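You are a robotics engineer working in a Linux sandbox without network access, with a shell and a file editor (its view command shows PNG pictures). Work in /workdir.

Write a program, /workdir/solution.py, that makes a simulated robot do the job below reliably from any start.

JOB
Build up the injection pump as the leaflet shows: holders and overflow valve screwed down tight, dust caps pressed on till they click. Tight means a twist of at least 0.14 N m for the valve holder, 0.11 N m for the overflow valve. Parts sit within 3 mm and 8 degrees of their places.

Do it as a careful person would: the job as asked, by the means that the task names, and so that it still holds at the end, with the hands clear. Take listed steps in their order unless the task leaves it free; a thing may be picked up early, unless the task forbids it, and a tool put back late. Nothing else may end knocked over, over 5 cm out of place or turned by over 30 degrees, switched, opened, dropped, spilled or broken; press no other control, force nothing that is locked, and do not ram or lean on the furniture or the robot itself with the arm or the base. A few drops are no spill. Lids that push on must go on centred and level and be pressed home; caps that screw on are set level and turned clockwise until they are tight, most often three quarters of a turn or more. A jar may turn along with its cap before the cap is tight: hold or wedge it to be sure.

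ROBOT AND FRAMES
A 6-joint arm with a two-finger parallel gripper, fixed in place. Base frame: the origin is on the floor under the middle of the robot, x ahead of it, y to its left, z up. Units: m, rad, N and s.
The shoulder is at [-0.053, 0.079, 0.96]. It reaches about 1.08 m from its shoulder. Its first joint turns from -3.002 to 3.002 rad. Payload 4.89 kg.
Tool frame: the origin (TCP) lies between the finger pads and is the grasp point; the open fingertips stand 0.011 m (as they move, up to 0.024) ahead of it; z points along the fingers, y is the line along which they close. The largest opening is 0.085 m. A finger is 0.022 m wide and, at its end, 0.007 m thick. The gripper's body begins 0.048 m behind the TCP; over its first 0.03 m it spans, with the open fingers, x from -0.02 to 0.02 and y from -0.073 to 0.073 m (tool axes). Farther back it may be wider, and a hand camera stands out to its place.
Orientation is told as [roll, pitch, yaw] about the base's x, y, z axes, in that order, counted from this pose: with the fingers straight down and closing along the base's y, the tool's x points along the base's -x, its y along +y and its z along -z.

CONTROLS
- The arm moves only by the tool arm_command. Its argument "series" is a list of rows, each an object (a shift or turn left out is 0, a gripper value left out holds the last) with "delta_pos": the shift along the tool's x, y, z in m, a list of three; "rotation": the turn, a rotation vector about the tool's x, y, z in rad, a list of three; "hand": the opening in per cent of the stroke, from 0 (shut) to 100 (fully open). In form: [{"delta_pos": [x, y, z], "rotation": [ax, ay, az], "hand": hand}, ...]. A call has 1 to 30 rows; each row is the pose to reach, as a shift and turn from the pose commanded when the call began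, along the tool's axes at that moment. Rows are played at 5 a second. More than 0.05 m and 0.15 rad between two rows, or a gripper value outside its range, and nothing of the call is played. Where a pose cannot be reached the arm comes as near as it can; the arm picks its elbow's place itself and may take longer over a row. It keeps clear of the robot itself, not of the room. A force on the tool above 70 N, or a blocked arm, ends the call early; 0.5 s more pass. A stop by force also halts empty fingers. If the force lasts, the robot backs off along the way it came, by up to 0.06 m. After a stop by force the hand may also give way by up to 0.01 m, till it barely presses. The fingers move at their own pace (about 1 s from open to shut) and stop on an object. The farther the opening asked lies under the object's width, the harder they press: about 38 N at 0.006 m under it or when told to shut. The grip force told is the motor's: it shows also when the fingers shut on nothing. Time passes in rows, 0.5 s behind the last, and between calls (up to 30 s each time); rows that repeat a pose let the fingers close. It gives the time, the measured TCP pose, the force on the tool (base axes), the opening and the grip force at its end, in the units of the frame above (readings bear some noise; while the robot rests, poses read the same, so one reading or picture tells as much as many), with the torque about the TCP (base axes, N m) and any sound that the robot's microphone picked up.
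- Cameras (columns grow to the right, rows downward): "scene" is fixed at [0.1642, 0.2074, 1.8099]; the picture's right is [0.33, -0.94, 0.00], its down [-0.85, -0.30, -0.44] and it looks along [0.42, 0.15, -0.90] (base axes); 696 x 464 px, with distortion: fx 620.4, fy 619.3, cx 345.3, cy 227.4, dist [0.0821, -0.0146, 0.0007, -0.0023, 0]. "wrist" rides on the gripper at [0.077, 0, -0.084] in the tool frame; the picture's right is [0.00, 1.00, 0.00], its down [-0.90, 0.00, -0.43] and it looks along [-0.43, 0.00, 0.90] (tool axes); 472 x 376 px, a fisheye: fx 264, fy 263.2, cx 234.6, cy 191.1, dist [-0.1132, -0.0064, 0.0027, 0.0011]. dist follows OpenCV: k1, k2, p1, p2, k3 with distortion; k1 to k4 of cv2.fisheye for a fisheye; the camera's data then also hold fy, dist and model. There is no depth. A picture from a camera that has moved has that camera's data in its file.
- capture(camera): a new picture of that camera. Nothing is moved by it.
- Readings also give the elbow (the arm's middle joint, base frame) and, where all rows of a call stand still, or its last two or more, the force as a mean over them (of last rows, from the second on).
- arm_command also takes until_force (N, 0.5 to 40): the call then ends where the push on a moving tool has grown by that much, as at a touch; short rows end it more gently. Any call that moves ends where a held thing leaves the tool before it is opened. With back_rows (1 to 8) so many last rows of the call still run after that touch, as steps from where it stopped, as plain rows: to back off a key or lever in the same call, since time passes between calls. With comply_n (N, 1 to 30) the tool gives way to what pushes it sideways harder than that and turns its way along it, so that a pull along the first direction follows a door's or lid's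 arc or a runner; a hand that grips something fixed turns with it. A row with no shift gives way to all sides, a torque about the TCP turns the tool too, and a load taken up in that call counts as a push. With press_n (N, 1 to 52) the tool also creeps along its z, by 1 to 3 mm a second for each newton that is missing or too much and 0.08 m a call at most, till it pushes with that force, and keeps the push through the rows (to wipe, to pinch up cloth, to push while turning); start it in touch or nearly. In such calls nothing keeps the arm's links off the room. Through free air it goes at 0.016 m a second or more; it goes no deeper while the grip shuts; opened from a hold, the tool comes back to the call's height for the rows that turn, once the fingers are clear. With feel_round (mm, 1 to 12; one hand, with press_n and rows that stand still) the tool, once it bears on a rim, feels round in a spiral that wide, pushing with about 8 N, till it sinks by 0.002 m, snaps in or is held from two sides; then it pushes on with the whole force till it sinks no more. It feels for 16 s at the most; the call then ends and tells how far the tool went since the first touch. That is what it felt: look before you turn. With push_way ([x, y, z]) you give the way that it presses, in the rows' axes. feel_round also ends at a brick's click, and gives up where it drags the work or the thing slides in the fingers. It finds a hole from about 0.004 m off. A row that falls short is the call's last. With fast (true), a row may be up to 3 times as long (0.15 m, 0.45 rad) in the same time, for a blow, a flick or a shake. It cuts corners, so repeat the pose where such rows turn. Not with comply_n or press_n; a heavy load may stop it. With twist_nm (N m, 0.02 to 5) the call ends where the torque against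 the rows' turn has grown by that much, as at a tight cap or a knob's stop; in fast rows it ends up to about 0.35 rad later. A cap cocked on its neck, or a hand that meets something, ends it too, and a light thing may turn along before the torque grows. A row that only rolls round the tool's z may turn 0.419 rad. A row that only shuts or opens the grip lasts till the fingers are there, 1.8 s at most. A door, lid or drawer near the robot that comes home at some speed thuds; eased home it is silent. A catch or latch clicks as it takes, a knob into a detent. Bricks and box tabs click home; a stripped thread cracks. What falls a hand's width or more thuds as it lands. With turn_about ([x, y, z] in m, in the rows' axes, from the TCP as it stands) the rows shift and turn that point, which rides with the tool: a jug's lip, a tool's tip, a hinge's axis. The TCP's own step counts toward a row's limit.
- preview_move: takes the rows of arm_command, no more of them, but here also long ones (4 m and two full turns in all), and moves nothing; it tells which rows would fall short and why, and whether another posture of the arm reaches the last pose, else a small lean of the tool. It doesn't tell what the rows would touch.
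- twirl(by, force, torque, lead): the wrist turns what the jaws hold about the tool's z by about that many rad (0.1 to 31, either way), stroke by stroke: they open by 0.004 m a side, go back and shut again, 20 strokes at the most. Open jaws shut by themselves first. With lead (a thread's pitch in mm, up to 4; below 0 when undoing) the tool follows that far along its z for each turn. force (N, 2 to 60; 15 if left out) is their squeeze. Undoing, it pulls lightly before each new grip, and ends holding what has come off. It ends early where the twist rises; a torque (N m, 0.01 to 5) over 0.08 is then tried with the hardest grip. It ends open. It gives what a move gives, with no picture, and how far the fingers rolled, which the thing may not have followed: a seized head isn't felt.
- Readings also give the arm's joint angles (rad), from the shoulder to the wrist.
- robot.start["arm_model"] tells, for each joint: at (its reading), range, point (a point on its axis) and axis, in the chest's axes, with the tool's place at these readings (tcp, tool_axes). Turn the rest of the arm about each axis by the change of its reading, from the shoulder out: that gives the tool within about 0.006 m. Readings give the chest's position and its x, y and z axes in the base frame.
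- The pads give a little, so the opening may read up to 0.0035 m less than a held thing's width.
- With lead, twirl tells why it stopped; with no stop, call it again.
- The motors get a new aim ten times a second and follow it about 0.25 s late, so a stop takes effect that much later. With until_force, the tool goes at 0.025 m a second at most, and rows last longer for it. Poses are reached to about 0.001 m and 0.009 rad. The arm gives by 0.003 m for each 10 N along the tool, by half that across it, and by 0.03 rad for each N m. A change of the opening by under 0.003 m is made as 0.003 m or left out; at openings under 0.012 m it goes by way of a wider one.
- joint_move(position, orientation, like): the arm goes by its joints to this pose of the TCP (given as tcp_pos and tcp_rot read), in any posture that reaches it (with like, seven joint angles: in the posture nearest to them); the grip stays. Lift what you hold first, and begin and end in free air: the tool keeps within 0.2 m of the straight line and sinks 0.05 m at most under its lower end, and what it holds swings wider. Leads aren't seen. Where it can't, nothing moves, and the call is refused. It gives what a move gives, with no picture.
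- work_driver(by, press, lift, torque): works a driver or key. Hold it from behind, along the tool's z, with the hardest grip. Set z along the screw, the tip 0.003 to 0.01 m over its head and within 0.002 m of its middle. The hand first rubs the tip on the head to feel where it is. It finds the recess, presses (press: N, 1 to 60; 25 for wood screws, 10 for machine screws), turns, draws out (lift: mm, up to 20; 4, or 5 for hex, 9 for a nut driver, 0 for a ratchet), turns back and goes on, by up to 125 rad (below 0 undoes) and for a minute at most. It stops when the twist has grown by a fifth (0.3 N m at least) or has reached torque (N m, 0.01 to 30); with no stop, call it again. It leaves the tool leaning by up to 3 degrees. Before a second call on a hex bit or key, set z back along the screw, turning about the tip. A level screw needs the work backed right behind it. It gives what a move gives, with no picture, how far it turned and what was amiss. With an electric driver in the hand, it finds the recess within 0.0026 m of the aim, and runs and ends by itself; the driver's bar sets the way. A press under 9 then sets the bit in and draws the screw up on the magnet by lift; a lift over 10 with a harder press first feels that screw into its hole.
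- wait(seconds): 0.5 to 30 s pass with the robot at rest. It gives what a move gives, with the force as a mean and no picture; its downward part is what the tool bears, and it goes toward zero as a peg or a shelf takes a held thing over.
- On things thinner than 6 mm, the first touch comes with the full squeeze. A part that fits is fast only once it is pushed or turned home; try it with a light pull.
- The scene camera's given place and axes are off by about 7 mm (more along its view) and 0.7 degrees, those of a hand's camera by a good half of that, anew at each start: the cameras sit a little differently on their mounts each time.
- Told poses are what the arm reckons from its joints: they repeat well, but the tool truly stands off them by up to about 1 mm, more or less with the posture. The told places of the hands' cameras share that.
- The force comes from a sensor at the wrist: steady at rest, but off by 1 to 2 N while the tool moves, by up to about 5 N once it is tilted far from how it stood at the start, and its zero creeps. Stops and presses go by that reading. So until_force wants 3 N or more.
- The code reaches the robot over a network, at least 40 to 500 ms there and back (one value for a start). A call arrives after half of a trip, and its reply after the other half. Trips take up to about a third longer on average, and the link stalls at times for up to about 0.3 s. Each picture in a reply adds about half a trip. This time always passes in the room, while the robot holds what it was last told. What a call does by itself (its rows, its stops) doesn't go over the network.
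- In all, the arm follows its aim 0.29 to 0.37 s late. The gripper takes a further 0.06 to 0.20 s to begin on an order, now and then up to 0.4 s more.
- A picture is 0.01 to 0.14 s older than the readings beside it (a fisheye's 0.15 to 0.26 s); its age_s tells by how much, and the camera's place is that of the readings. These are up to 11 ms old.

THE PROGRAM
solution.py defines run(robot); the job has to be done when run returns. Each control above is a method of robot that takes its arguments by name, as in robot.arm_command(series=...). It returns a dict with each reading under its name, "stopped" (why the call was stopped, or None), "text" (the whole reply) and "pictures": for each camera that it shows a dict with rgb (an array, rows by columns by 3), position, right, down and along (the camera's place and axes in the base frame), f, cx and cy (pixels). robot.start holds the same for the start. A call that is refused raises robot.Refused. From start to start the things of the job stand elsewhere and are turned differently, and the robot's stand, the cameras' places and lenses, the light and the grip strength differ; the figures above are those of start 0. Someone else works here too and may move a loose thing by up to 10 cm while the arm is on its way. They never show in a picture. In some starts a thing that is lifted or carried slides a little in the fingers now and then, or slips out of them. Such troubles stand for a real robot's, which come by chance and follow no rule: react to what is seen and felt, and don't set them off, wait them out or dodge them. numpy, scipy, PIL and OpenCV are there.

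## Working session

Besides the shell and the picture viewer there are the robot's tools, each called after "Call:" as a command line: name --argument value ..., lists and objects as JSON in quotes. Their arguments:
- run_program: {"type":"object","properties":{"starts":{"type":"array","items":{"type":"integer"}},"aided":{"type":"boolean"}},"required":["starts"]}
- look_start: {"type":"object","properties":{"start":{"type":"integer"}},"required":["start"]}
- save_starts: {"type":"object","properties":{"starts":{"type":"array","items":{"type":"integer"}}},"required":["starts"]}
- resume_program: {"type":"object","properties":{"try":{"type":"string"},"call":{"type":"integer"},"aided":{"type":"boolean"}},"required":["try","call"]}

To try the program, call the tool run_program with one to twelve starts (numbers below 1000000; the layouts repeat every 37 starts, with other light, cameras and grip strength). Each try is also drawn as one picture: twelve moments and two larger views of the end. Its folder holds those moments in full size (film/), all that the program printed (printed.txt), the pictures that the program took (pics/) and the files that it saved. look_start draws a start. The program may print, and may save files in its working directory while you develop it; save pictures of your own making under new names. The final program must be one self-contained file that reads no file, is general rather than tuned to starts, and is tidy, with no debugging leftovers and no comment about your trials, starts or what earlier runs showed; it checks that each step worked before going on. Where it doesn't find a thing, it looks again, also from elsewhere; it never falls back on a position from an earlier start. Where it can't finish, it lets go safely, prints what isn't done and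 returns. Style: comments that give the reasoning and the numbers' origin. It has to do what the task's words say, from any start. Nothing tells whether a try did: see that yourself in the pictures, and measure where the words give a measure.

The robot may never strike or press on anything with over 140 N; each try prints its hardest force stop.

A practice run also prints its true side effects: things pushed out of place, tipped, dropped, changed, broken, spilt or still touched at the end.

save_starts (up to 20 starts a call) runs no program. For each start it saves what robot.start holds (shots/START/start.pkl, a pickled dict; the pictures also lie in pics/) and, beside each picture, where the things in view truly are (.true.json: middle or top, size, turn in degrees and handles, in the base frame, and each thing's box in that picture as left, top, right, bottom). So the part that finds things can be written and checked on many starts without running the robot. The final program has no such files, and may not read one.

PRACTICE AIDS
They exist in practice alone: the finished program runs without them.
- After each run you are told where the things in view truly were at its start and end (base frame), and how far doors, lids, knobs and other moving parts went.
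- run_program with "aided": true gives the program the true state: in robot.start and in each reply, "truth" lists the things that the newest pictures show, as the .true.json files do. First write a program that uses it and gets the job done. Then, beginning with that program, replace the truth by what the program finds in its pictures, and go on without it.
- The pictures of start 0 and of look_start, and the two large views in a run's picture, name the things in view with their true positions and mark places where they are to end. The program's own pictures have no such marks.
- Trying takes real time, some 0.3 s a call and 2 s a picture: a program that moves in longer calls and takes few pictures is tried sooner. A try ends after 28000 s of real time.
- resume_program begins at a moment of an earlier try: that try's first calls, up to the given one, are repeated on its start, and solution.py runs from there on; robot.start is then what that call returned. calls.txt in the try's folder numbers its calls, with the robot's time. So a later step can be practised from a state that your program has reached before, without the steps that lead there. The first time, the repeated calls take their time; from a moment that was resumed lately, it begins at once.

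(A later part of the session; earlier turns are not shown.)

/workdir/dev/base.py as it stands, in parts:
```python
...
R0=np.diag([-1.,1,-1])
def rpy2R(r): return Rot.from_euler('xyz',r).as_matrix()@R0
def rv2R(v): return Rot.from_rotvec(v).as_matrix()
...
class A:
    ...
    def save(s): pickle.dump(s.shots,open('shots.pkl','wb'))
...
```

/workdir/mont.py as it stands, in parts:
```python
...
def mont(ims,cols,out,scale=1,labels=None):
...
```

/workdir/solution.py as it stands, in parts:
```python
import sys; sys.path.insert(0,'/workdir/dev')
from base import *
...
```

View /workdir/runs/005_start0/film.png

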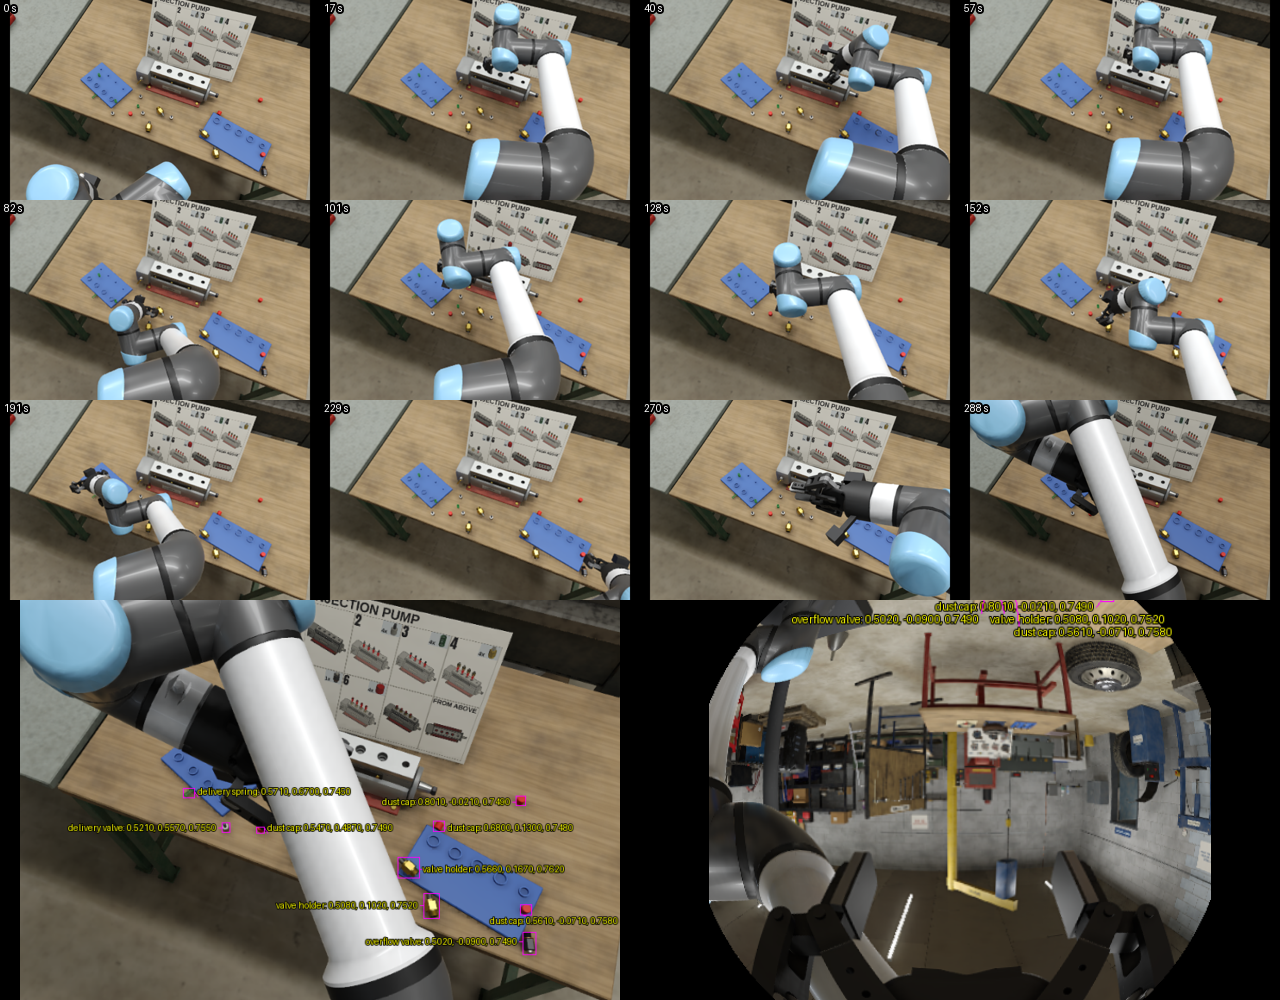

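```bash
cd /workdir; cat >> dev/base.py <<'EOF'
class Cam:
    def __init__(s,pic,corr=None):
        s.pic=pic; s.rgb=pic['rgb']
        s.R0=np.array([pic['right'],pic['down'],pic['along']]).T
        u,_,vt=np.linalg.svd(s.R0); s.R0=u@vt; s.p0=np.array(pic['position'],float)
        s.set(np.zeros(6) if corr is None else corr)
    def set(s,c): s.R=s.R0@rv2R(c[3:6]); s.p=s.p0+s.R0@c[:3]
    def proj(s,X):
        Y=(np.asarray(X)-s.p)@s.R; P=s.pic; k=P['dist']
        if P['model']=='fisheye':
            r=np.hypot(Y[...,0],Y[...,1])+1e-12; t=np.arctan2(r,Y[...,2]); t2=t*t
            g=t*(1+t2*(k[0]+t2*(k[1]+t2*(k[2]+t2*k[3]))))/r
            x,y=g*Y[...,0],g*Y[...,1]
        else:
            a,b=Y[...,0]/Y[...,2],Y[...,1]/Y[...,2]; r2=a*a+b*b; g=1+r2*(k[0]+r2*(k[1]+r2*k[4]))
            x=a*g+2*k[2]*a*b+k[3]*(r2+2*a*a); y=b*g+k[2]*(r2+2*b*b)+2*k[3]*a*b
        return np.stack([P['f']*x+P['cx'],P['fy']*y+P['cy']],-1)
    def ray(s,uv):
        P=s.pic; uv=np.asarray(uv,float).reshape(-1,1,2); K=np.array([[P['f'],0,P['cx']],[0,P['fy'],P['cy']],[0,0,1]])
        n=(cv2.fisheye.undistortPoints(uv,K,np.array(P['dist'])) if P['model']=='fisheye' else cv2.undistortPoints(uv,K,np.array(P['dist']))).reshape(-1,2)
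        d=np.c_[n,np.ones(len(n))]@s.R.T
        return d/np.linalg.norm(d,axis=1,keepdims=True)
    def plane(s,uv,z):
        d=s.ray(uv); return s.p+d*((z-s.p[2])/d[:,2])[:,None]
def crop(cam,X,half=40,scale=4):
    u,v=cam.proj(np.array(X,float))
    M=np.array([[scale,0,(half-u)*scale],[0,scale,(half-v)*scale]])
    return cv2.warpAffine(np.ascontiguousarray(cam.rgb[...,::-1]),M,(2*half*scale,2*half*scale),flags=cv2.INTER_CUBIC),M
EOF
cat > dev/t1.py <<'EOF'
import sys; sys.path[:0]=['/workdir/dev','/workdir']
from base import *; from mont import mont
S=pickle.load(open('runs/005_start0/shots.pkl','rb'))
ims=[];lab=[]
for i,s in enumerate(S):
    if s['tag'].startswith('part'):
        t=eval(s['tag'][5:s['tag'].index(']')+1]); c=Cam(s['pic'])
        if t[1]<0: t=[.502,-.09,.749]
        ims.append(crop(c,t,55,2)[0]);lab.append(i)
mont(ims,7,'v/m.png',1,lab)
mont([s['pic']['rgb'][...,::-1] for s in S if s['tag']=='hand'][:2],2,'v/m1.png',1)
for s in S:
    for t in s['truth']:
        if t['name'] not in ('delivery valve','delivery spring','valve holder','dust cap','overflow valve','parts board'): print(s['tag'],t)
print([ (t) for t in S[40]['truth'] if t['name'] in ('parts board','overflow valve')],[ (t) for t in S[30]['truth'] if t['name'] in ('parts board','overflow valve')])
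EOF
python3 dev/t1.py | awk '!s[substr($0,index($0,"{"))]++' | cut -c1-600 | head
```

```text
[] []
```

View /workdir/v/m.png

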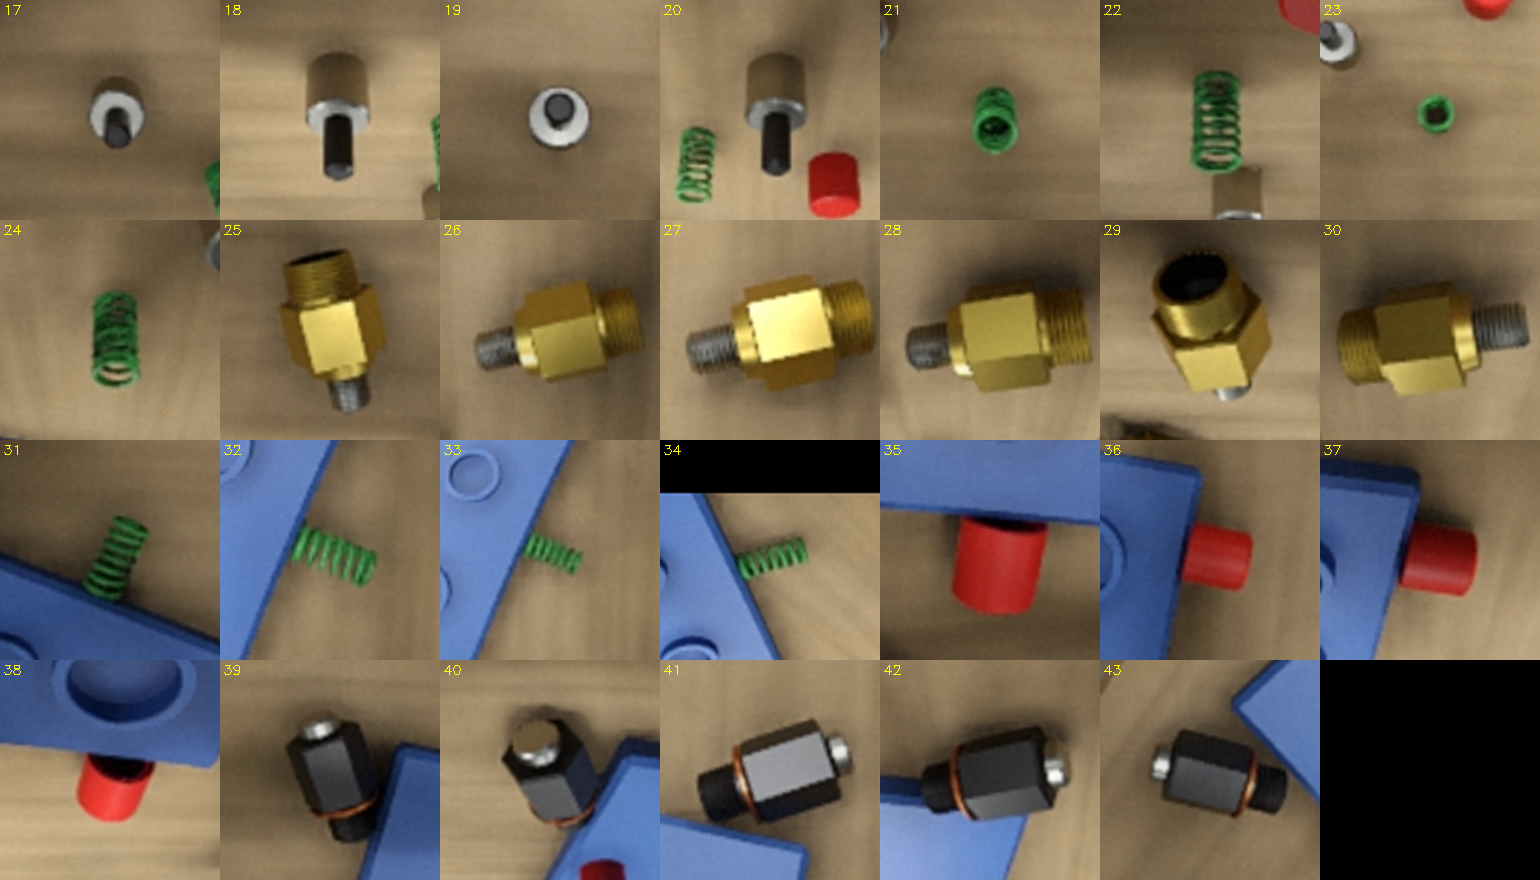

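View /workdir/v/m1.png

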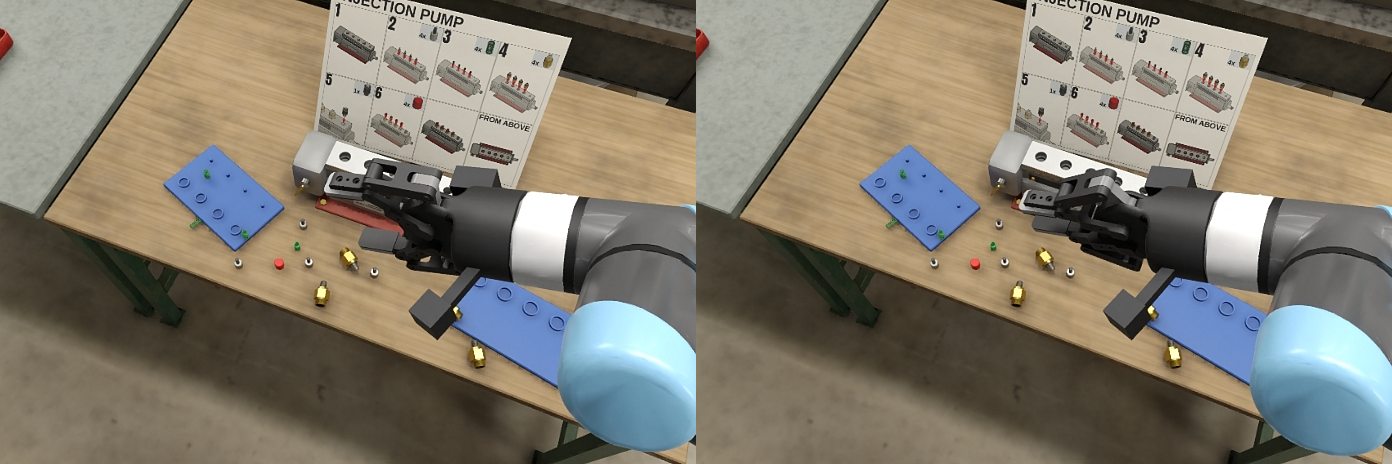

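```bash
cd /workdir; cat > dev/t2.py <<'EOF'
import sys; sys.path[:0]=['/workdir/dev','/workdir']
from base import *; from mont import mont
from scipy.optimize import least_squares
from scipy.ndimage import map_coordinates
S=pickle.load(open('runs/005_start0/shots.pkl','rb'))
cams=[Cam(s['pic']) for s in S if s['tag'].startswith('pump')]
# rough holes from first view
g=cams[0].rgb.mean(2); 
n,lab,st,cen=cv2.connectedComponentsWithStats((g<110).astype(np.uint8))
H=np.array(sorted([cams[0].plane(cen[i],0.865)[0] for i in range(1,n) if 100<st[i,4]<1200 and abs(cen[i][1]-191)<25],key=lambda p:p[1])); print(H)
ang=np.linspace(0,2*np.pi,32,endpoint=False); U=np.c_[np.cos(ang),np.sin(ang),0*ang]
def pts(x): 
    return np.concatenate([x[6:21].reshape(5,3)[k]+U*x[21+k] for k in range(5)])
x=np.r_[np.zeros(6),H.ravel(),.008,.011,.011,.011,.011,np.zeros(5)]
def setc(c,x,intr):
    c.set(x[:6])
    if not hasattr(c,'P0'): c.P0=dict(c.pic)
    c.pic=dict(c.P0)
    if intr: c.pic['f']+=x[26]*1e3;c.pic['fy']+=x[27]*1e3;c.pic['cx']+=x[28]*1e3;c.pic['cy']+=x[29]*1e3
for intr in (0,1):
  for it,w in enumerate([10,8,6,4,3,2,2]):
    obs=[]
    for c in cams:
        setc(c,x,intr); P=pts(x); uv=c.proj(P); T=np.tile(np.c_[-U[:,1],U[:,0],0*ang],(5,1))
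        t=c.proj(P+T*1e-4)-uv; n=np.c_[t[:,1],-t[:,0]]; n/=np.linalg.norm(n,axis=1)[:,None]
        o=c.proj(P+np.tile(U,(5,1))*1e-4)-uv; n*=np.sign((n*o).sum(1))[:,None]
        s=np.arange(-w-1,w+1.01,.25); q=uv[:,None]+n[:,None]*s[None,:,None]
        I=map_coordinates(c.rgb.mean(2),[q[...,1],q[...,0]],order=3)
        G=I[:,8:]-I[:,:-8]; k=np.clip(G.argmax(1),1,G.shape[1]-2); r=np.arange(len(k))
        a,b,cc=G[r,k-1],G[r,k],G[r,k+1]; off=s[4:-4][k]+.25*np.clip(.5*(a-cc)/(a-2*b+cc-1e-9),-1,1)
        obs.append((uv+n*off[:,None],n,(b>25)&(uv[:,1]<235+0*uv[:,0])|(b>25)&(abs(uv[:,0]-235)<60)))
    def res(x):
        out=[]
        for c,(q,n,ok) in zip(cams,obs):
            setc(c,x,intr); out.append((((c.proj(pts(x))-q)*n).sum(1))[ok])
        return np.r_[np.concatenate(out),x[26:]*10]
    x=least_squares(res,x,loss='soft_l1',f_scale=.3,x_scale=1e-3).x
  r=res(x); print('rms',np.sqrt(np.mean(r**2)),np.median(abs(r))); print(x[:6]*1000,x[26:]*1e3); Hh=x[6:21].reshape(5,3); print(Hh*1000,x[21:26]*2000,np.linalg.norm(np.diff(Hh,axis=0),axis=1)*1000)
  for c,(q,n,ok),s in zip(cams,obs,S):
    setc(c,x,intr)
    f=least_squares(lambda d:(((c.proj(pts(x)+d)-q)*n).sum(1))[ok],np.zeros(3),loss='soft_l1',f_scale=.3,x_scale=1e-3)
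    if not intr: print(s['tag'],f.x*1000,np.median(abs(f.fun)).round(3))
  if not intr: np.save('dev/cal5.npy',x)
EOF
python3 dev/t2.py
```

```text
[[0.7358 0.2419 0.865 ]
 [0.7367 0.2887 0.865 ]
 [0.7377 0.3338 0.865 ]
 [0.739  0.379  0.865 ]
 [0.7406 0.4247 0.865 ]]
rms 0.3387995991796894 0.2394905795324439
[-0.8095 -1.2941 -2.0457 -4.4168 -6.1085  0.4705] [0. 0. 0. 0. 0.]
[[738.5274 234.7015 858.1303]
 [739.7827 284.4278 857.8823]
 [741.0574 332.1725 857.8235]
 [742.277  380.0136 857.861 ]
 [743.4771 427.744  858.0963]] [14.939  21.0762 21.0775 21.1242 21.0459] [49.7427 47.7618 47.8566 47.7461]
pump 0 0 0.17 [-0.0743  0.0027  0.2069] 0.139
pump 0 0 0.25 [ 0.0605 -0.2151  0.0215] 0.122
pump 0 0.44 0.15 [ 0.0449  0.0927 -0.0487] 0.179
pump 0 0.44 0.22 [-0.2138  0.2157 -0.2816] 0.111
pump 0 -0.4 0.2 [ 0.249  -0.0019 -0.2397] 0.397
pump 0.8 0 0.17 [-0.1996  0.1215  0.3738] 0.168
pump 1.57 0 0.17 [-0.1313  0.0177  0.0862] 0.254
pump 1.57 0.44 0.17 [ 0.2884 -0.0214 -0.1353] 0.162
pump 2.3 0 0.17 [ 0.0432 -0.181  -0.2206] 0.211
pump 1.2 0 0.2 [ 0.1374 -0.0378 -0.0054] 0.195
pump 0 0 0.17 [0.043  0.0553 0.2853] 0.125
pump -0.8 0 0.17 [-0.2236  0.1571  0.2865] 0.177
pump -1.57 0 0.17 [-0.272  -0.1615 -0.0857] 0.239
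pump -1.57 0.44 0.17 [ 0.1453 -0.1245 -0.1005] 0.194
pump -2.3 0 0.17 [-0.0354 -0.0169 -0.2375] 0.221
pump -1.2 0 0.2 [ 0.0188 -0.0375  0.1513] 0.197
pump 0 0 0.17 [-0.2133 -0.0258  0.0176] 0.129
rms 0.33750433979752537 0.23580343631339265
[-0.7801 -1.2467 -1.6966 -0.9531 -2.1729  0.9749] [-1.0968 -1.288   1.0378 -0.7902  0.    ]
[[738.5011 234.4052 858.2049]
 [739.7686 284.3024 857.856 ]
 [741.0697 332.1913 857.7665]
 [742.3178 380.158  857.8552]
 [743.5312 428.0021 858.2096]] [15.003  21.1365 21.138  21.1854 21.1189] [49.9146 47.9067 47.983  47.8608]
```

```bash
cd /workdir; cat > dev/t3.py <<'EOF'
import sys; sys.path[:0]=['/workdir/dev','/workdir']
from base import *; from mont import mont
from scipy.optimize import least_squares
from scipy.ndimage import map_coordinates
S=pickle.load(open('runs/005_start0/shots.pkl','rb'))
cams=[Cam(s['pic']) for s in S if s['tag'].startswith('pump')]
ang=np.linspace(0,2*np.pi,32,endpoint=False); U=np.c_[np.cos(ang),np.sin(ang),0*ang]
def pts(x): return np.concatenate([x[6:21].reshape(5,3)[k]+U*x[21+k] for k in range(5)])
def setc(c,x,intr):
    c.set(x[:6])
    if not hasattr(c,'P0'): c.P0=dict(c.pic)
    c.pic=dict(c.P0)
    if intr: c.pic['f']+=x[26]*1e3;c.pic['fy']+=x[27]*1e3;c.pic['cx']+=x[28]*1e3;c.pic['cy']+=x[29]*1e3
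for gam,intr in ((1,0),(2.2,0),(2.2,1)):
  x=np.load('dev/cal5.npy')
  for it,w in enumerate([2,2]):
    obs=[]
    for c in cams:
        setc(c,x,intr); P=pts(x); uv=c.proj(P); T=np.tile(np.c_[-U[:,1],U[:,0],0*ang],(5,1))
        t=c.proj(P+T*1e-4)-uv; n=np.c_[t[:,1],-t[:,0]]; n/=np.linalg.norm(n,axis=1)[:,None]
        o=c.proj(P+np.tile(U,(5,1))*1e-4)-uv; n*=np.sign((n*o).sum(1))[:,None]
        s=np.arange(-w-1,w+1.01,.25); q=uv[:,None]+n[:,None]*s[None,:,None]
        I=map_coordinates(255*((c.rgb/255.)**gam).mean(2),[q[...,1],q[...,0]],order=3)
        G=I[:,8:]-I[:,:-8]; k=np.clip(G.argmax(1),1,G.shape[1]-2); r=np.arange(len(k))
        a,b,cc=G[r,k-1],G[r,k],G[r,k+1]; off=s[4:-4][k]+.25*np.clip(.5*(a-cc)/(a-2*b+cc-1e-9),-1,1)
        obs.append((uv+n*off[:,None],n,(b>15)&((uv[:,1]<235)|(abs(uv[:,0]-235)<60))))
    def res(x):
        out=[]
        for c,(q,n,ok) in zip(cams,obs):
            setc(c,x,intr); out.append((((c.proj(pts(x))-q)*n).sum(1))[ok]+x[30]*1e3)
        return np.r_[np.concatenate(out),x[26:]*10]
    x=least_squares(res,x,loss='soft_l1',f_scale=.3,x_scale=1e-3).x
  r=res(x); print(gam,intr,'rms',np.sqrt(np.mean(r**2)),np.median(abs(r))); print(x[:6]*1000,x[26:]*1e3); Hh=x[6:21].reshape(5,3); print(Hh[:,2]*1000,x[21:26]*2000,np.linalg.norm(np.diff(Hh,axis=0),axis=1)*1000)
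  if gam>2 and not intr:
    ims=[]
    for c,(q,n,ok) in list(zip(cams,obs))[:8]:
        im,M=crop(c,Hh[2],30,6); uv=c.proj(pts(x)); e=((q-uv)*n).sum(1)
        for p,nn,ee in zip(uv,n,e):
            a=M@np.r_[p,1]; b=a+nn*ee*50; cv2.line(im,tuple(np.int32(a)),tuple(np.int32(b)),(0,0,255),1); cv2.circle(im,tuple(np.int32(a)),1,(0,255,0),-1)
        ims.append(im)
    mont(ims,4,'v/m.png')
EOF
python3 dev/t3.py
```

```text
1 0 rms 0.2951656289769594 0.1962277655766803
[-0.8207 -1.227  -2.5817 -3.932  -6.0744  0.3713] [ 0.      0.      0.      0.     -0.9338]
[858.114  857.9212 857.8509 857.8827 858.0855] [16.5345 22.522  22.4933 22.6016 22.72  ] [49.9154 47.9162 48.0141 47.9159]
2.2 0 rms 0.2799963500262366 0.1743250939036832
[-0.8453 -1.2783 -2.3999 -4.1583 -5.9399  0.2967] [-0.      0.      0.      0.     -0.3714]
[858.1085 858.0086 857.9356 857.9821 858.1062] [16.2103 22.2139 22.22   22.2728 22.2928] [49.8586 47.895  47.9725 47.8858]
2.2 1 rms 0.2782057740689053 0.16932114331765136
[-0.8224 -1.1874 -2.2148 -4.6217 -1.8405  0.8376] [-0.0429 -0.2922  1.0648  0.2393 -0.3774]
[858.0414 858.0094 857.9558 857.991  858.0731] [16.2286 22.2131 22.216  22.2694 22.2975] [49.9035 47.8782 47.9386 47.8725]
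```

View /workdir/v/m.png

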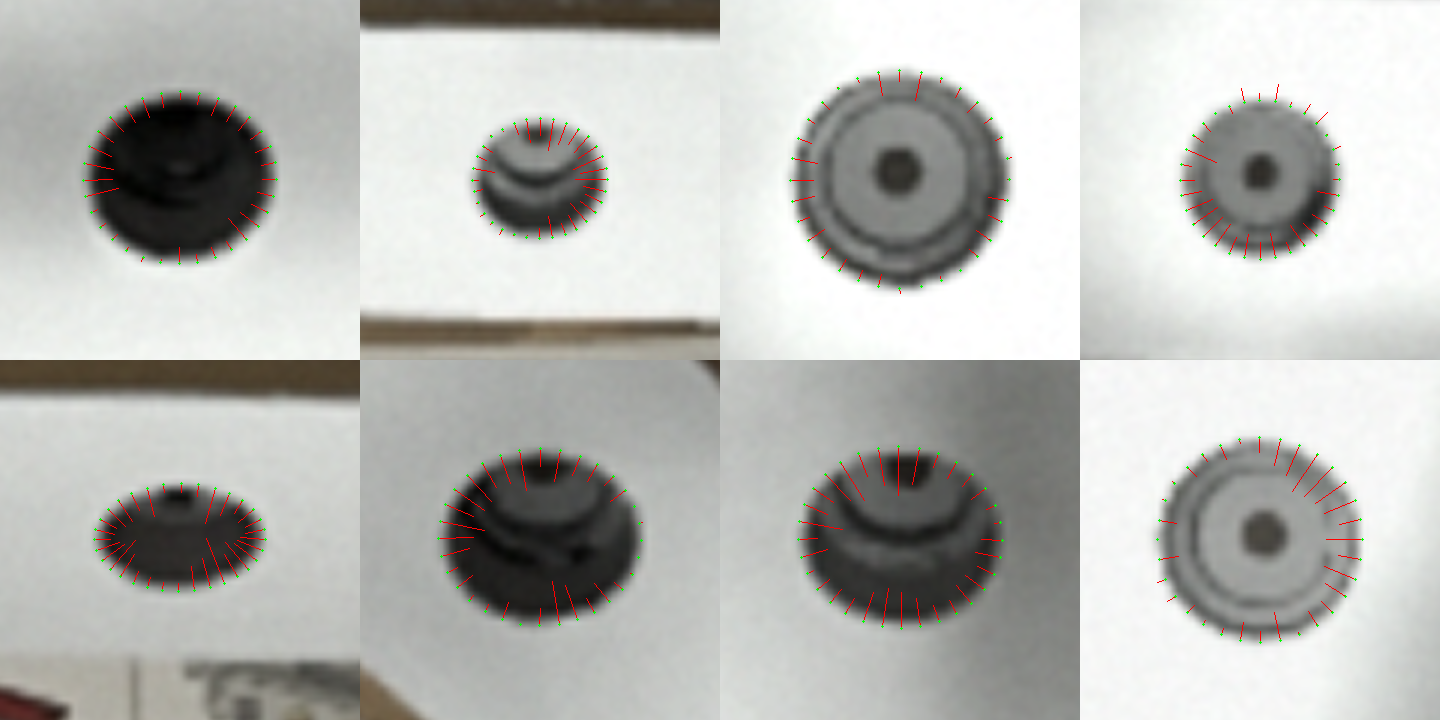

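```bash
cd /workdir; cat >> dev/base.py <<'EOF'
def ortho(cam,o,ex,ey,xr,yr,res=.0005,grid=.01):
    xs=np.arange(xr[0],xr[1],res); ys=np.arange(yr[1],yr[0],-res)
    P=np.array(o)+xs[None,:,None]*np.array(ex)+ys[:,None,None]*np.array(ey)
    uv=cam.proj(P).astype(np.float32)
    im=cv2.remap(np.ascontiguousarray(cam.rgb[...,::-1]),uv[...,0],uv[...,1],cv2.INTER_CUBIC)
    if grid:
        ov=im.copy()
        for k in range(int(np.ceil(xr[0]/grid)),int(xr[1]/grid)+1):
            u=int(round((k*grid-xr[0])/res)); cv2.line(ov,(u,0),(u,9999),(0,255,255) if k%5==0 else (255,255,0),1)
        for k in range(int(np.ceil(yr[0]/grid)),int(yr[1]/grid)+1):
            v=int(round((yr[1]-k*grid)/res)); cv2.line(ov,(0,v),(9999,v),(0,255,255) if k%5==0 else (255,255,0),1)
        im=cv2.addWeighted(im,.75,ov,.25,0)
        for k in range(int(np.ceil(xr[0]/grid)),int(xr[1]/grid)+1):
            if k%5==0: cv2.putText(im,'%g'%round(k*grid*1000),(int(round((k*grid-xr[0])/res)),im.shape[0]-4),0,.4,(0,255,255))
        for k in range(int(np.ceil(yr[0]/grid)),int(yr[1]/grid)+1):
            if k%5==0: cv2.putText(im,'%g'%round(k*grid*1000),(0,int(round((yr[1]-k*grid)/res))),0,.4,(0,255,255))
    return im
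CAL0=np.array([-0.8453,-1.2783,-2.3999,-4.1583,-5.9399,0.2967])/1000
EOF
cat > dev/t4.py <<'EOF'
import sys; sys.path[:0]=['/workdir/dev','/workdir']
from base import *; from mont import mont
S=pickle.load(open('runs/005_start0/shots.pkl','rb'))
cams=[Cam(s['pic'],CAL0) for s in S]
O=np.array([.74165,.3561,.74]); X=np.array([-.0259,-.99966,0]); Y=np.array([.99966,-.0259,0]); Z=np.array([0,0,1.])
ims=[ortho(cams[3],O+Z*.118,X,Y,(-.19,.23),(-.09,.08)),ortho(cams[1],O+Z*.008,X,Y,(-.19,.23),(-.12,.05)),
 ortho(cams[18],O-Y*.04,X,Z,(-.19,.23),(-.02,.15)),ortho(cams[38],O,X,Z,(-.19,.23),(-.02,.15)),
 ortho(cams[20],O-X*.10,Y,Z,(-.19,.23),(-.02,.15)),ortho(cams[37],O+X*.145,Y,Z,(-.19,.23),(-.02,.15)),
 ortho(cams[15],O+Z*.008,X,Y,(-.19,.23),(-.07,.10)),ortho(cams[31],O-X*.16,Y,Z,(-.19,.23),(-.02,.15))]
mont(ims,2,'v/m.png',1,['top z118','z8','y=-40','y=0','x=-100','x=145','z8 back','x=-160'])
EOF
python3 dev/t4.py
```

```text
(no output)
```

View /workdir/v/m.png

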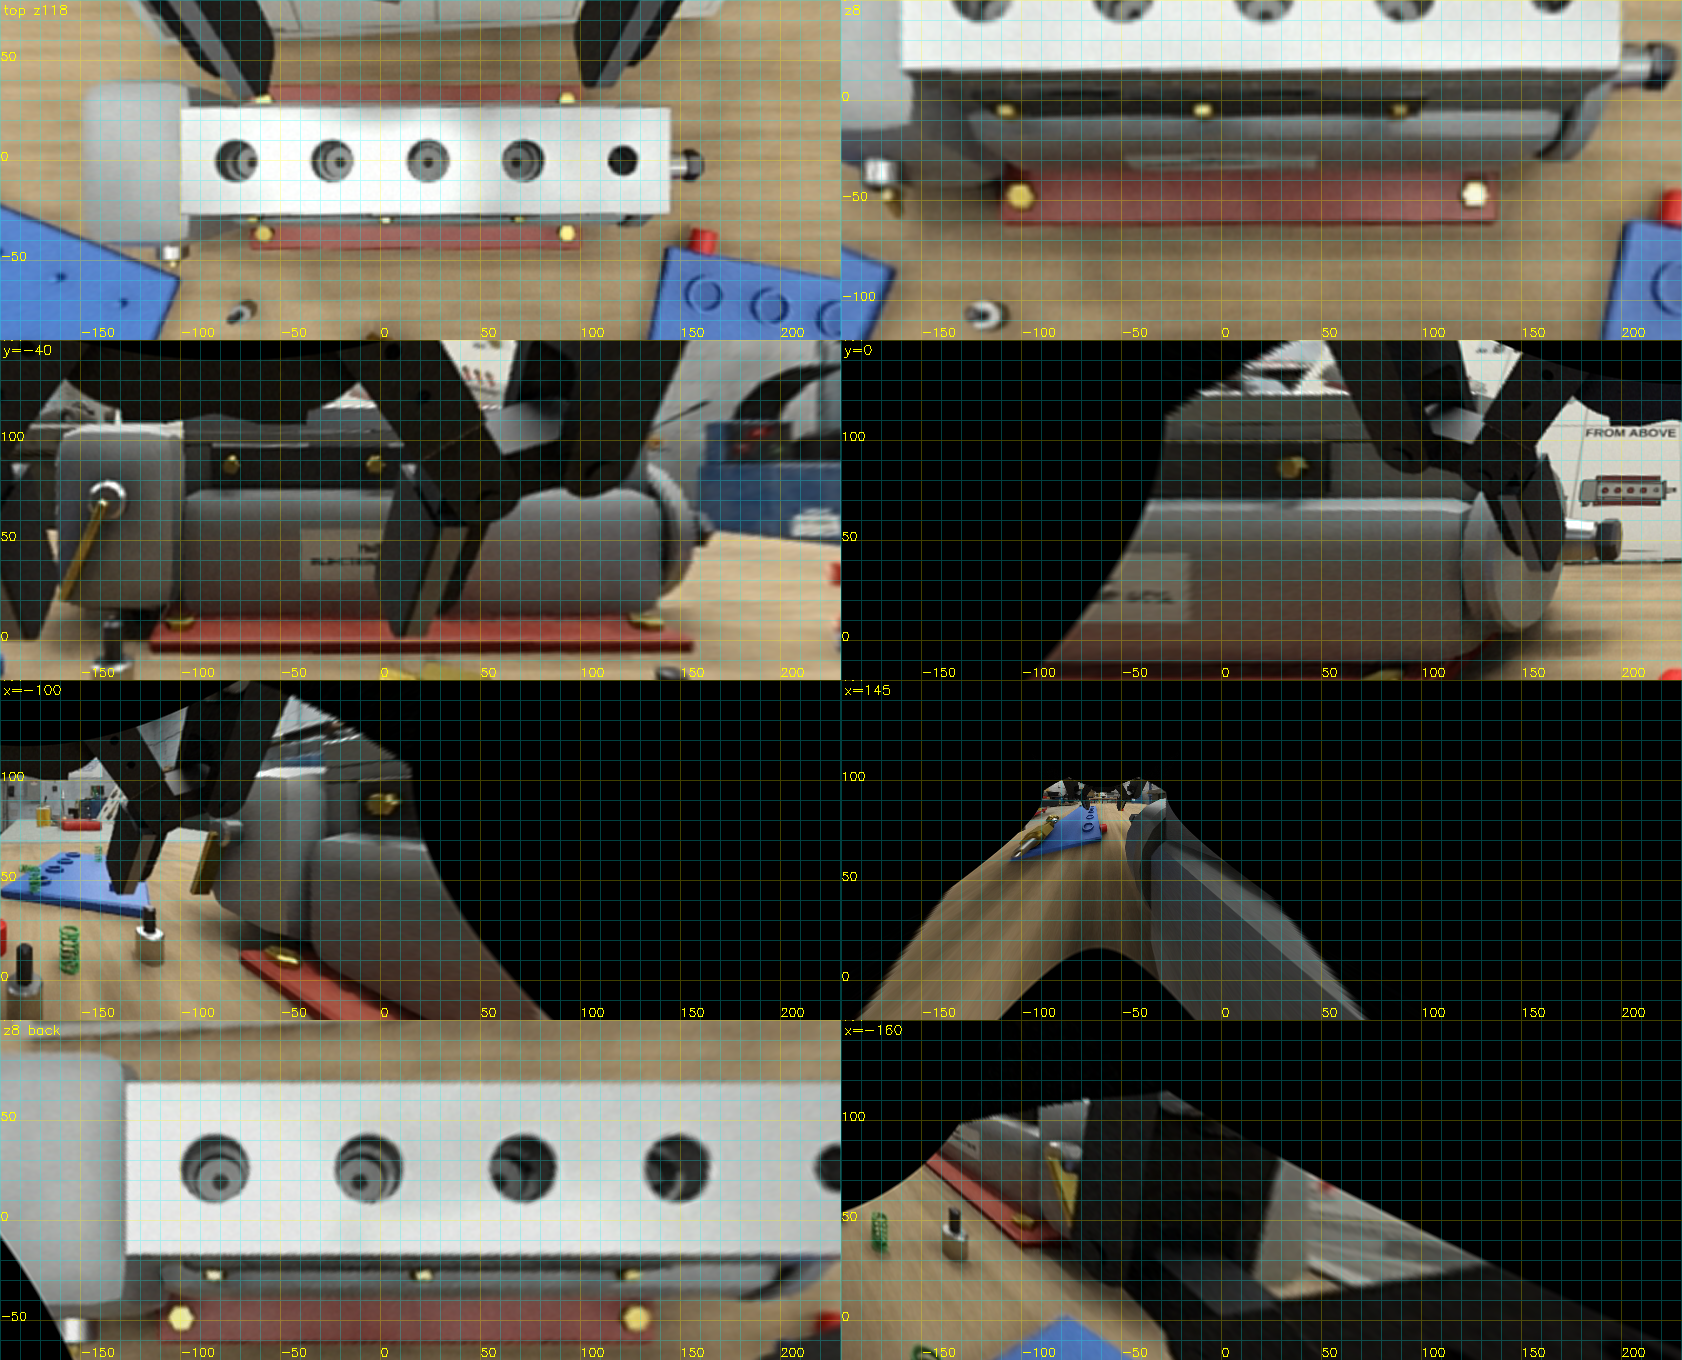

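```bash
cd /workdir; cat >> dev/base.py <<'EOF'
def polyl(im,cam,P,col,sc=1,M=None):
    P=np.asarray(P); Q=np.concatenate([np.linspace(P[i],P[i+1],8) for i in range(len(P)-1)])
    uv=cam.proj(Q); uv=(uv+.5)*sc-.5 if M is None else uv@M[:,:2].T+M[:,2]
    if np.abs(uv).max()<5000: cv2.polylines(im,[np.int32(np.round(uv*16))],False,col,1,cv2.LINE_AA,4)
def wbox(im,cam,F,b,col,sc=1,M=None):
    x0,x1,y0,y1,z0,z1=np.array(b)/1000
    for z in (z0,z1): polyl(im,cam,F([[x0,y0,z],[x1,y0,z],[x1,y1,z],[x0,y1,z],[x0,y0,z]]),col,sc,M)
    for x in (x0,x1):
        for y in (y0,y1): polyl(im,cam,F([[x,y,z0],[x,y,z1]]),col,sc,M)
EOF
cat > dev/t4.py <<'EOF'
import sys; sys.path[:0]=['/workdir/dev','/workdir']
from base import *; from mont import mont
S=pickle.load(open('runs/005_start0/shots.pkl','rb'))
cams=[Cam(s['pic'],CAL0) for s in S]
O=np.array([.74165,.3561,.74]); X=np.array([-.0259,-.99966,0]); Y=np.array([.99966,-.0259,0]); Z=np.array([0,0,1.])
F=lambda P:O+np.array(P)@np.array([X,Y,Z])
B=[(-100,145,-26,26,78,118),(-100,140,-37,37,8,78),(-110,137,-61,61,0,8),(-162,-98,-44,44,12,112),(140,152,-42,42,6,90),(152,197,-10,10,38,58),(-160,-128,-62,-44,22,80)]
ims=[]
for i in (4,18,8,13,38,20):
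    c=cams[i]; im=cv2.resize(c.rgb[...,::-1],None,fx=1.7,fy=1.7,interpolation=cv2.INTER_CUBIC)
    for b,col in zip(B,[(0,255,0),(255,255,0),(0,255,255),(255,0,255),(0,128,255),(0,0,255),(255,128,0)]): wbox(im,c,F,b,col,1.7)
    ims.append(im[(0 if i in(4,8,13) else 200):][:440])
mont(ims,2,'v/m.png')
ims=[]
def tri(pairs):
    A=np.zeros((3,3));b=np.zeros(3)
    for c,uv in pairs:
        d=c.ray(uv)[0];M=np.eye(3)-np.outer(d,d);A+=M;b+=M@c.p
    return np.linalg.solve(A,b)
# black dot on the seat's floor
from scipy.ndimage import gaussian_filter
pr=[]
for i in (2,3,7,13,1):
    c=cams[i]; best=None
    uv=c.proj(F([.024,0,.098])); g=gaussian_filter(cv2.getRectSubPix(c.rgb.mean(2).astype(np.float32),(9,9),tuple(uv)),1); g=cv2.resize(g,None,fx=10,fy=10,interpolation=cv2.INTER_CUBIC)
    k=np.unravel_index(g.argmin(),g.shape); pr.append((c,uv+(np.array(k[::-1])-44.5)/10))
print((tri(pr)-O)@np.array([X,Y,Z]).T)
for z in (.098,.106,.108): ims+= [ortho(cams[i],O+Z*z+X*.024,X,Y,(-.015,.015),(-.015,.015),.0001,.002) for i in (2,1,10,6)]
mont(ims,4,'v/m1.png')
EOF
python3 dev/t4.py
```

```text
[ 0.0238 -0.0004  0.1018]
```

View /workdir/v/m.png

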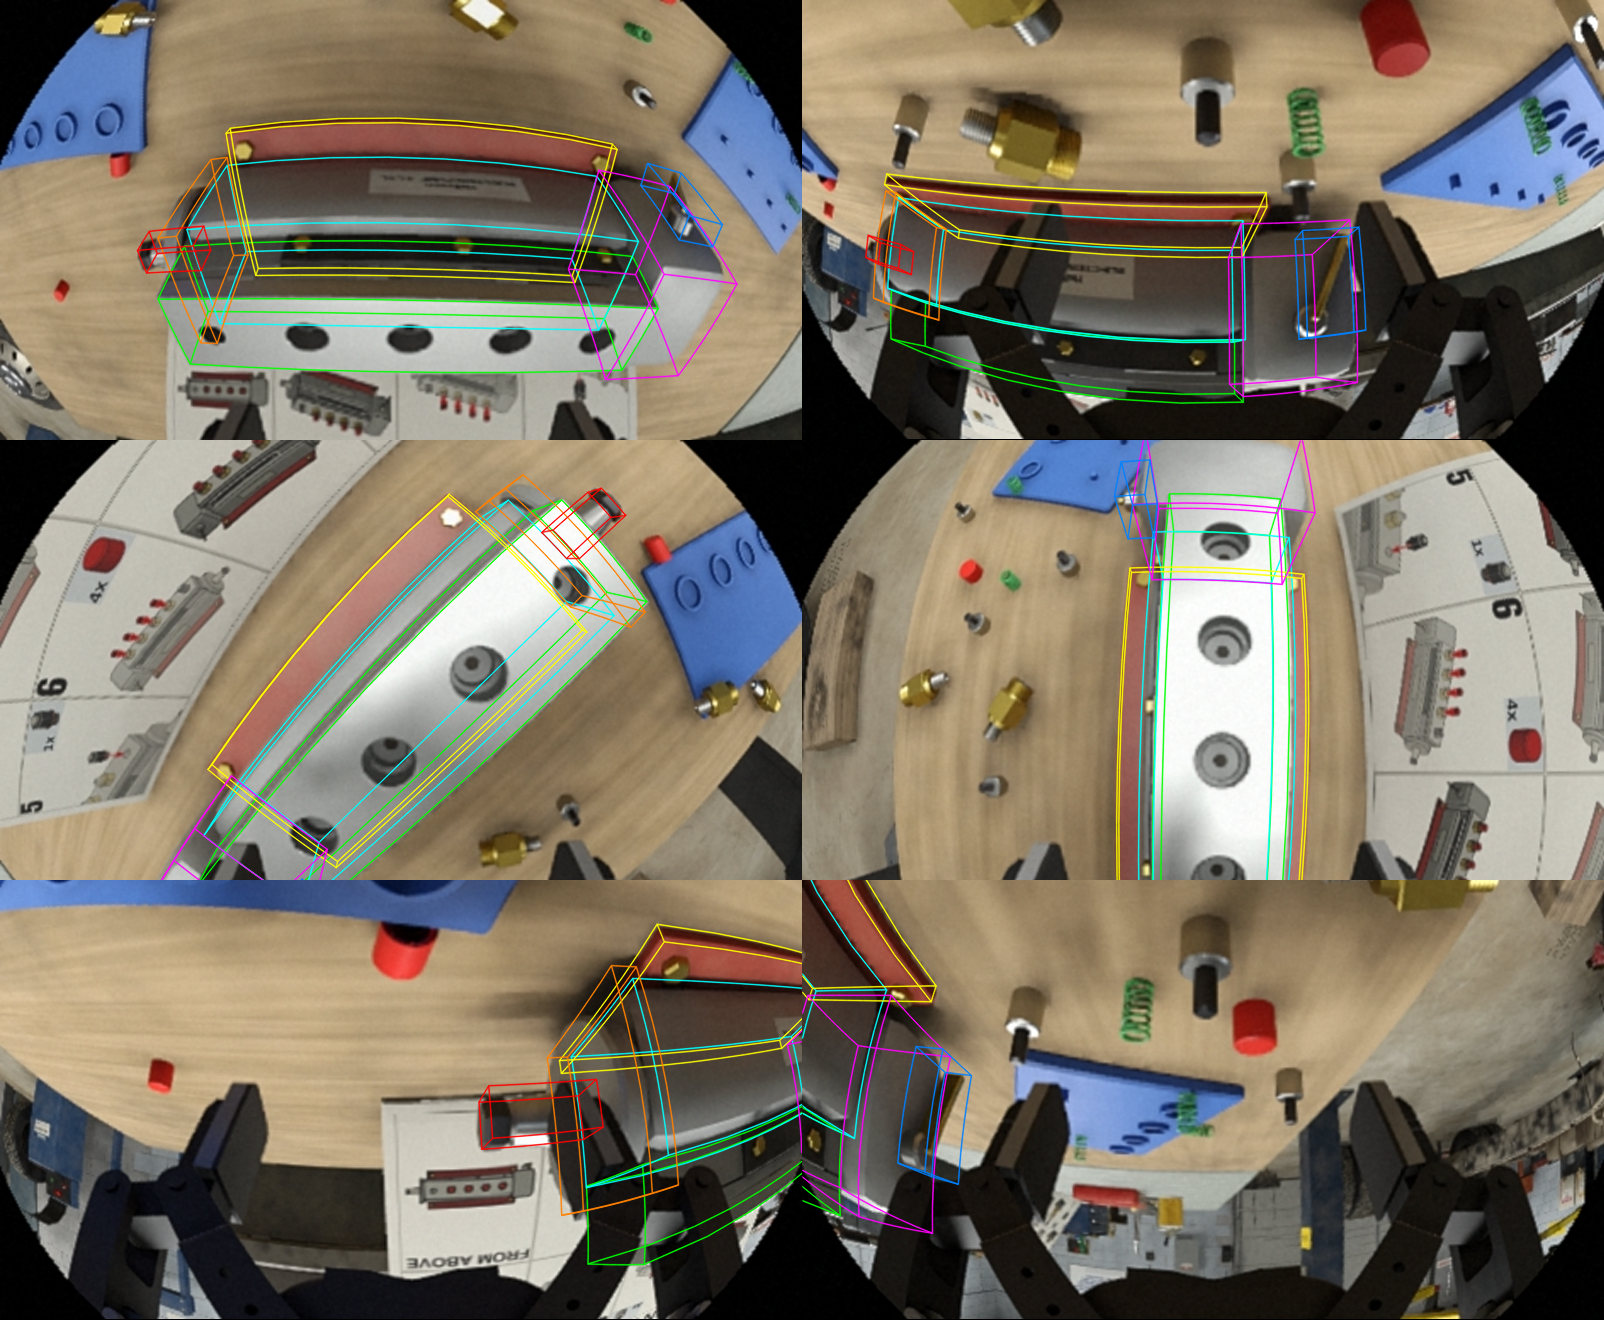

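View /workdir/v/m1.png

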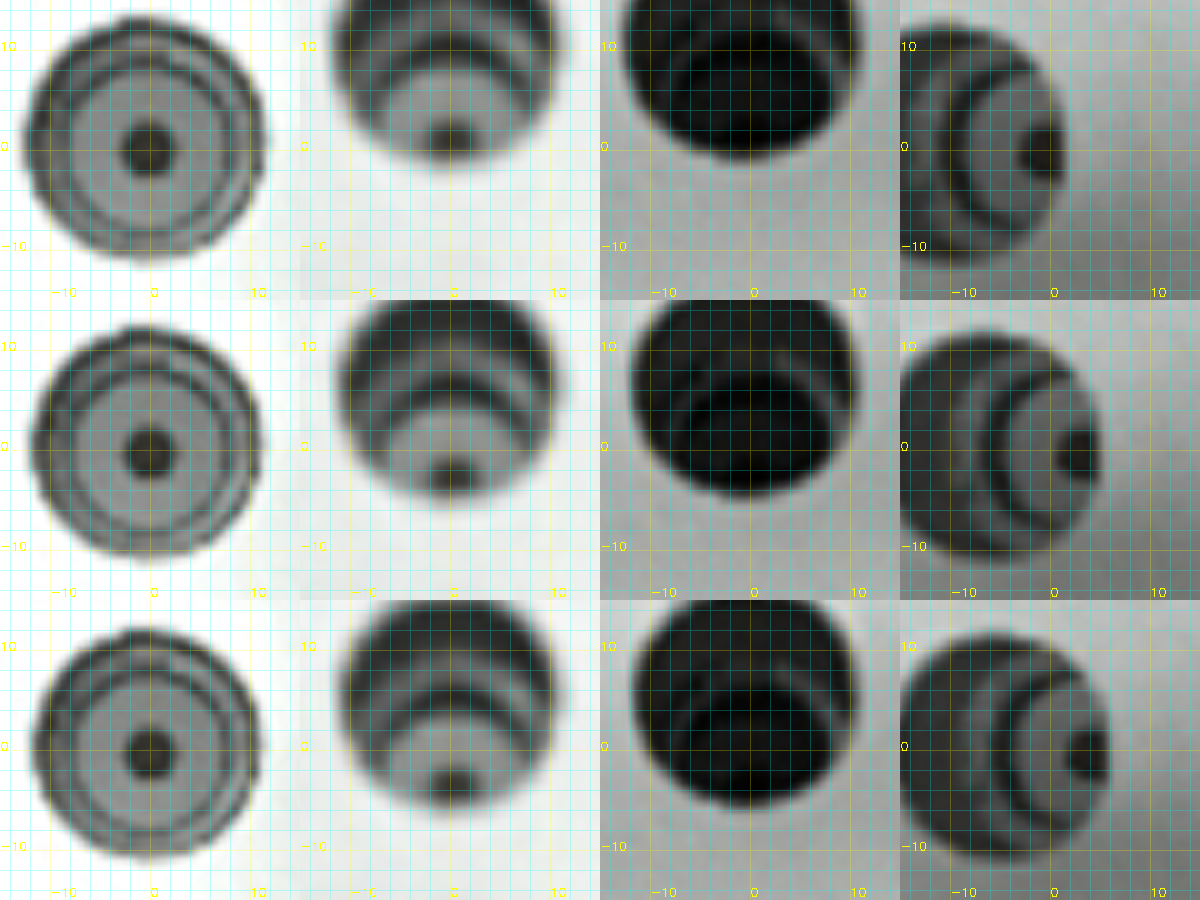

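```bash
cd /workdir; cat > dev/t4.py <<'EOF'
import sys; sys.path[:0]=['/workdir/dev','/workdir']
from base import *; from mont import mont
S=pickle.load(open('runs/005_start0/shots.pkl','rb'))
cams=[Cam(s['pic'],CAL0) for s in S]
def prof(i,c,ax):
    c=np.array(c);ax=np.array(ax,float);cam=cams[i]; s=np.cross(c-cam.p,ax); s/=np.linalg.norm(s)
    return ortho(cam,c,ax,s,(-.027,.027),(-.017,.017),.0001,.002)
def A(deg): return [np.cos(np.radians(deg)),np.sin(np.radians(deg)),0]
ims=[prof(27,[.519,.391,.752],A(13)),prof(28,[.519,.391,.752],A(13)),prof(41,[.502,-.09,.7495],A(-162)),prof(42,[.502,-.09,.7495],A(-162)),
prof(18,[.566,.436,.755],[0,0,1]),prof(20,[.566,.436,.755],[0,0,1]),prof(22,[.59,.469,.7505],[0,0,1]),prof(32,[.571,.67,.745],A(-204)),prof(35,[.68,.13,.7485],A(-13))]
mont(ims,3,'v/m.png')
# gripper from the fixed camera
ims=[]
for i,s in enumerate(S):
    if s['tag']=='hand' and len(ims)<2:
        p=np.array(s['read']['tcp_pos']);R=rpy2R(s['read']['tcp_rot']); c=Cam(s['pic']); print(R.T@(c.p-p))
        ims.append(ortho(c,p,R[:,2],R[:,0],(-.30,.04),(-.08,.12),.0004))
mont(ims,2,'v/m1.png')
EOF
python3 dev/t4.py
```

```text
[ 0.2555  0.4442 -0.2591]
[ 0.2537  0.4431 -0.263 ]
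```

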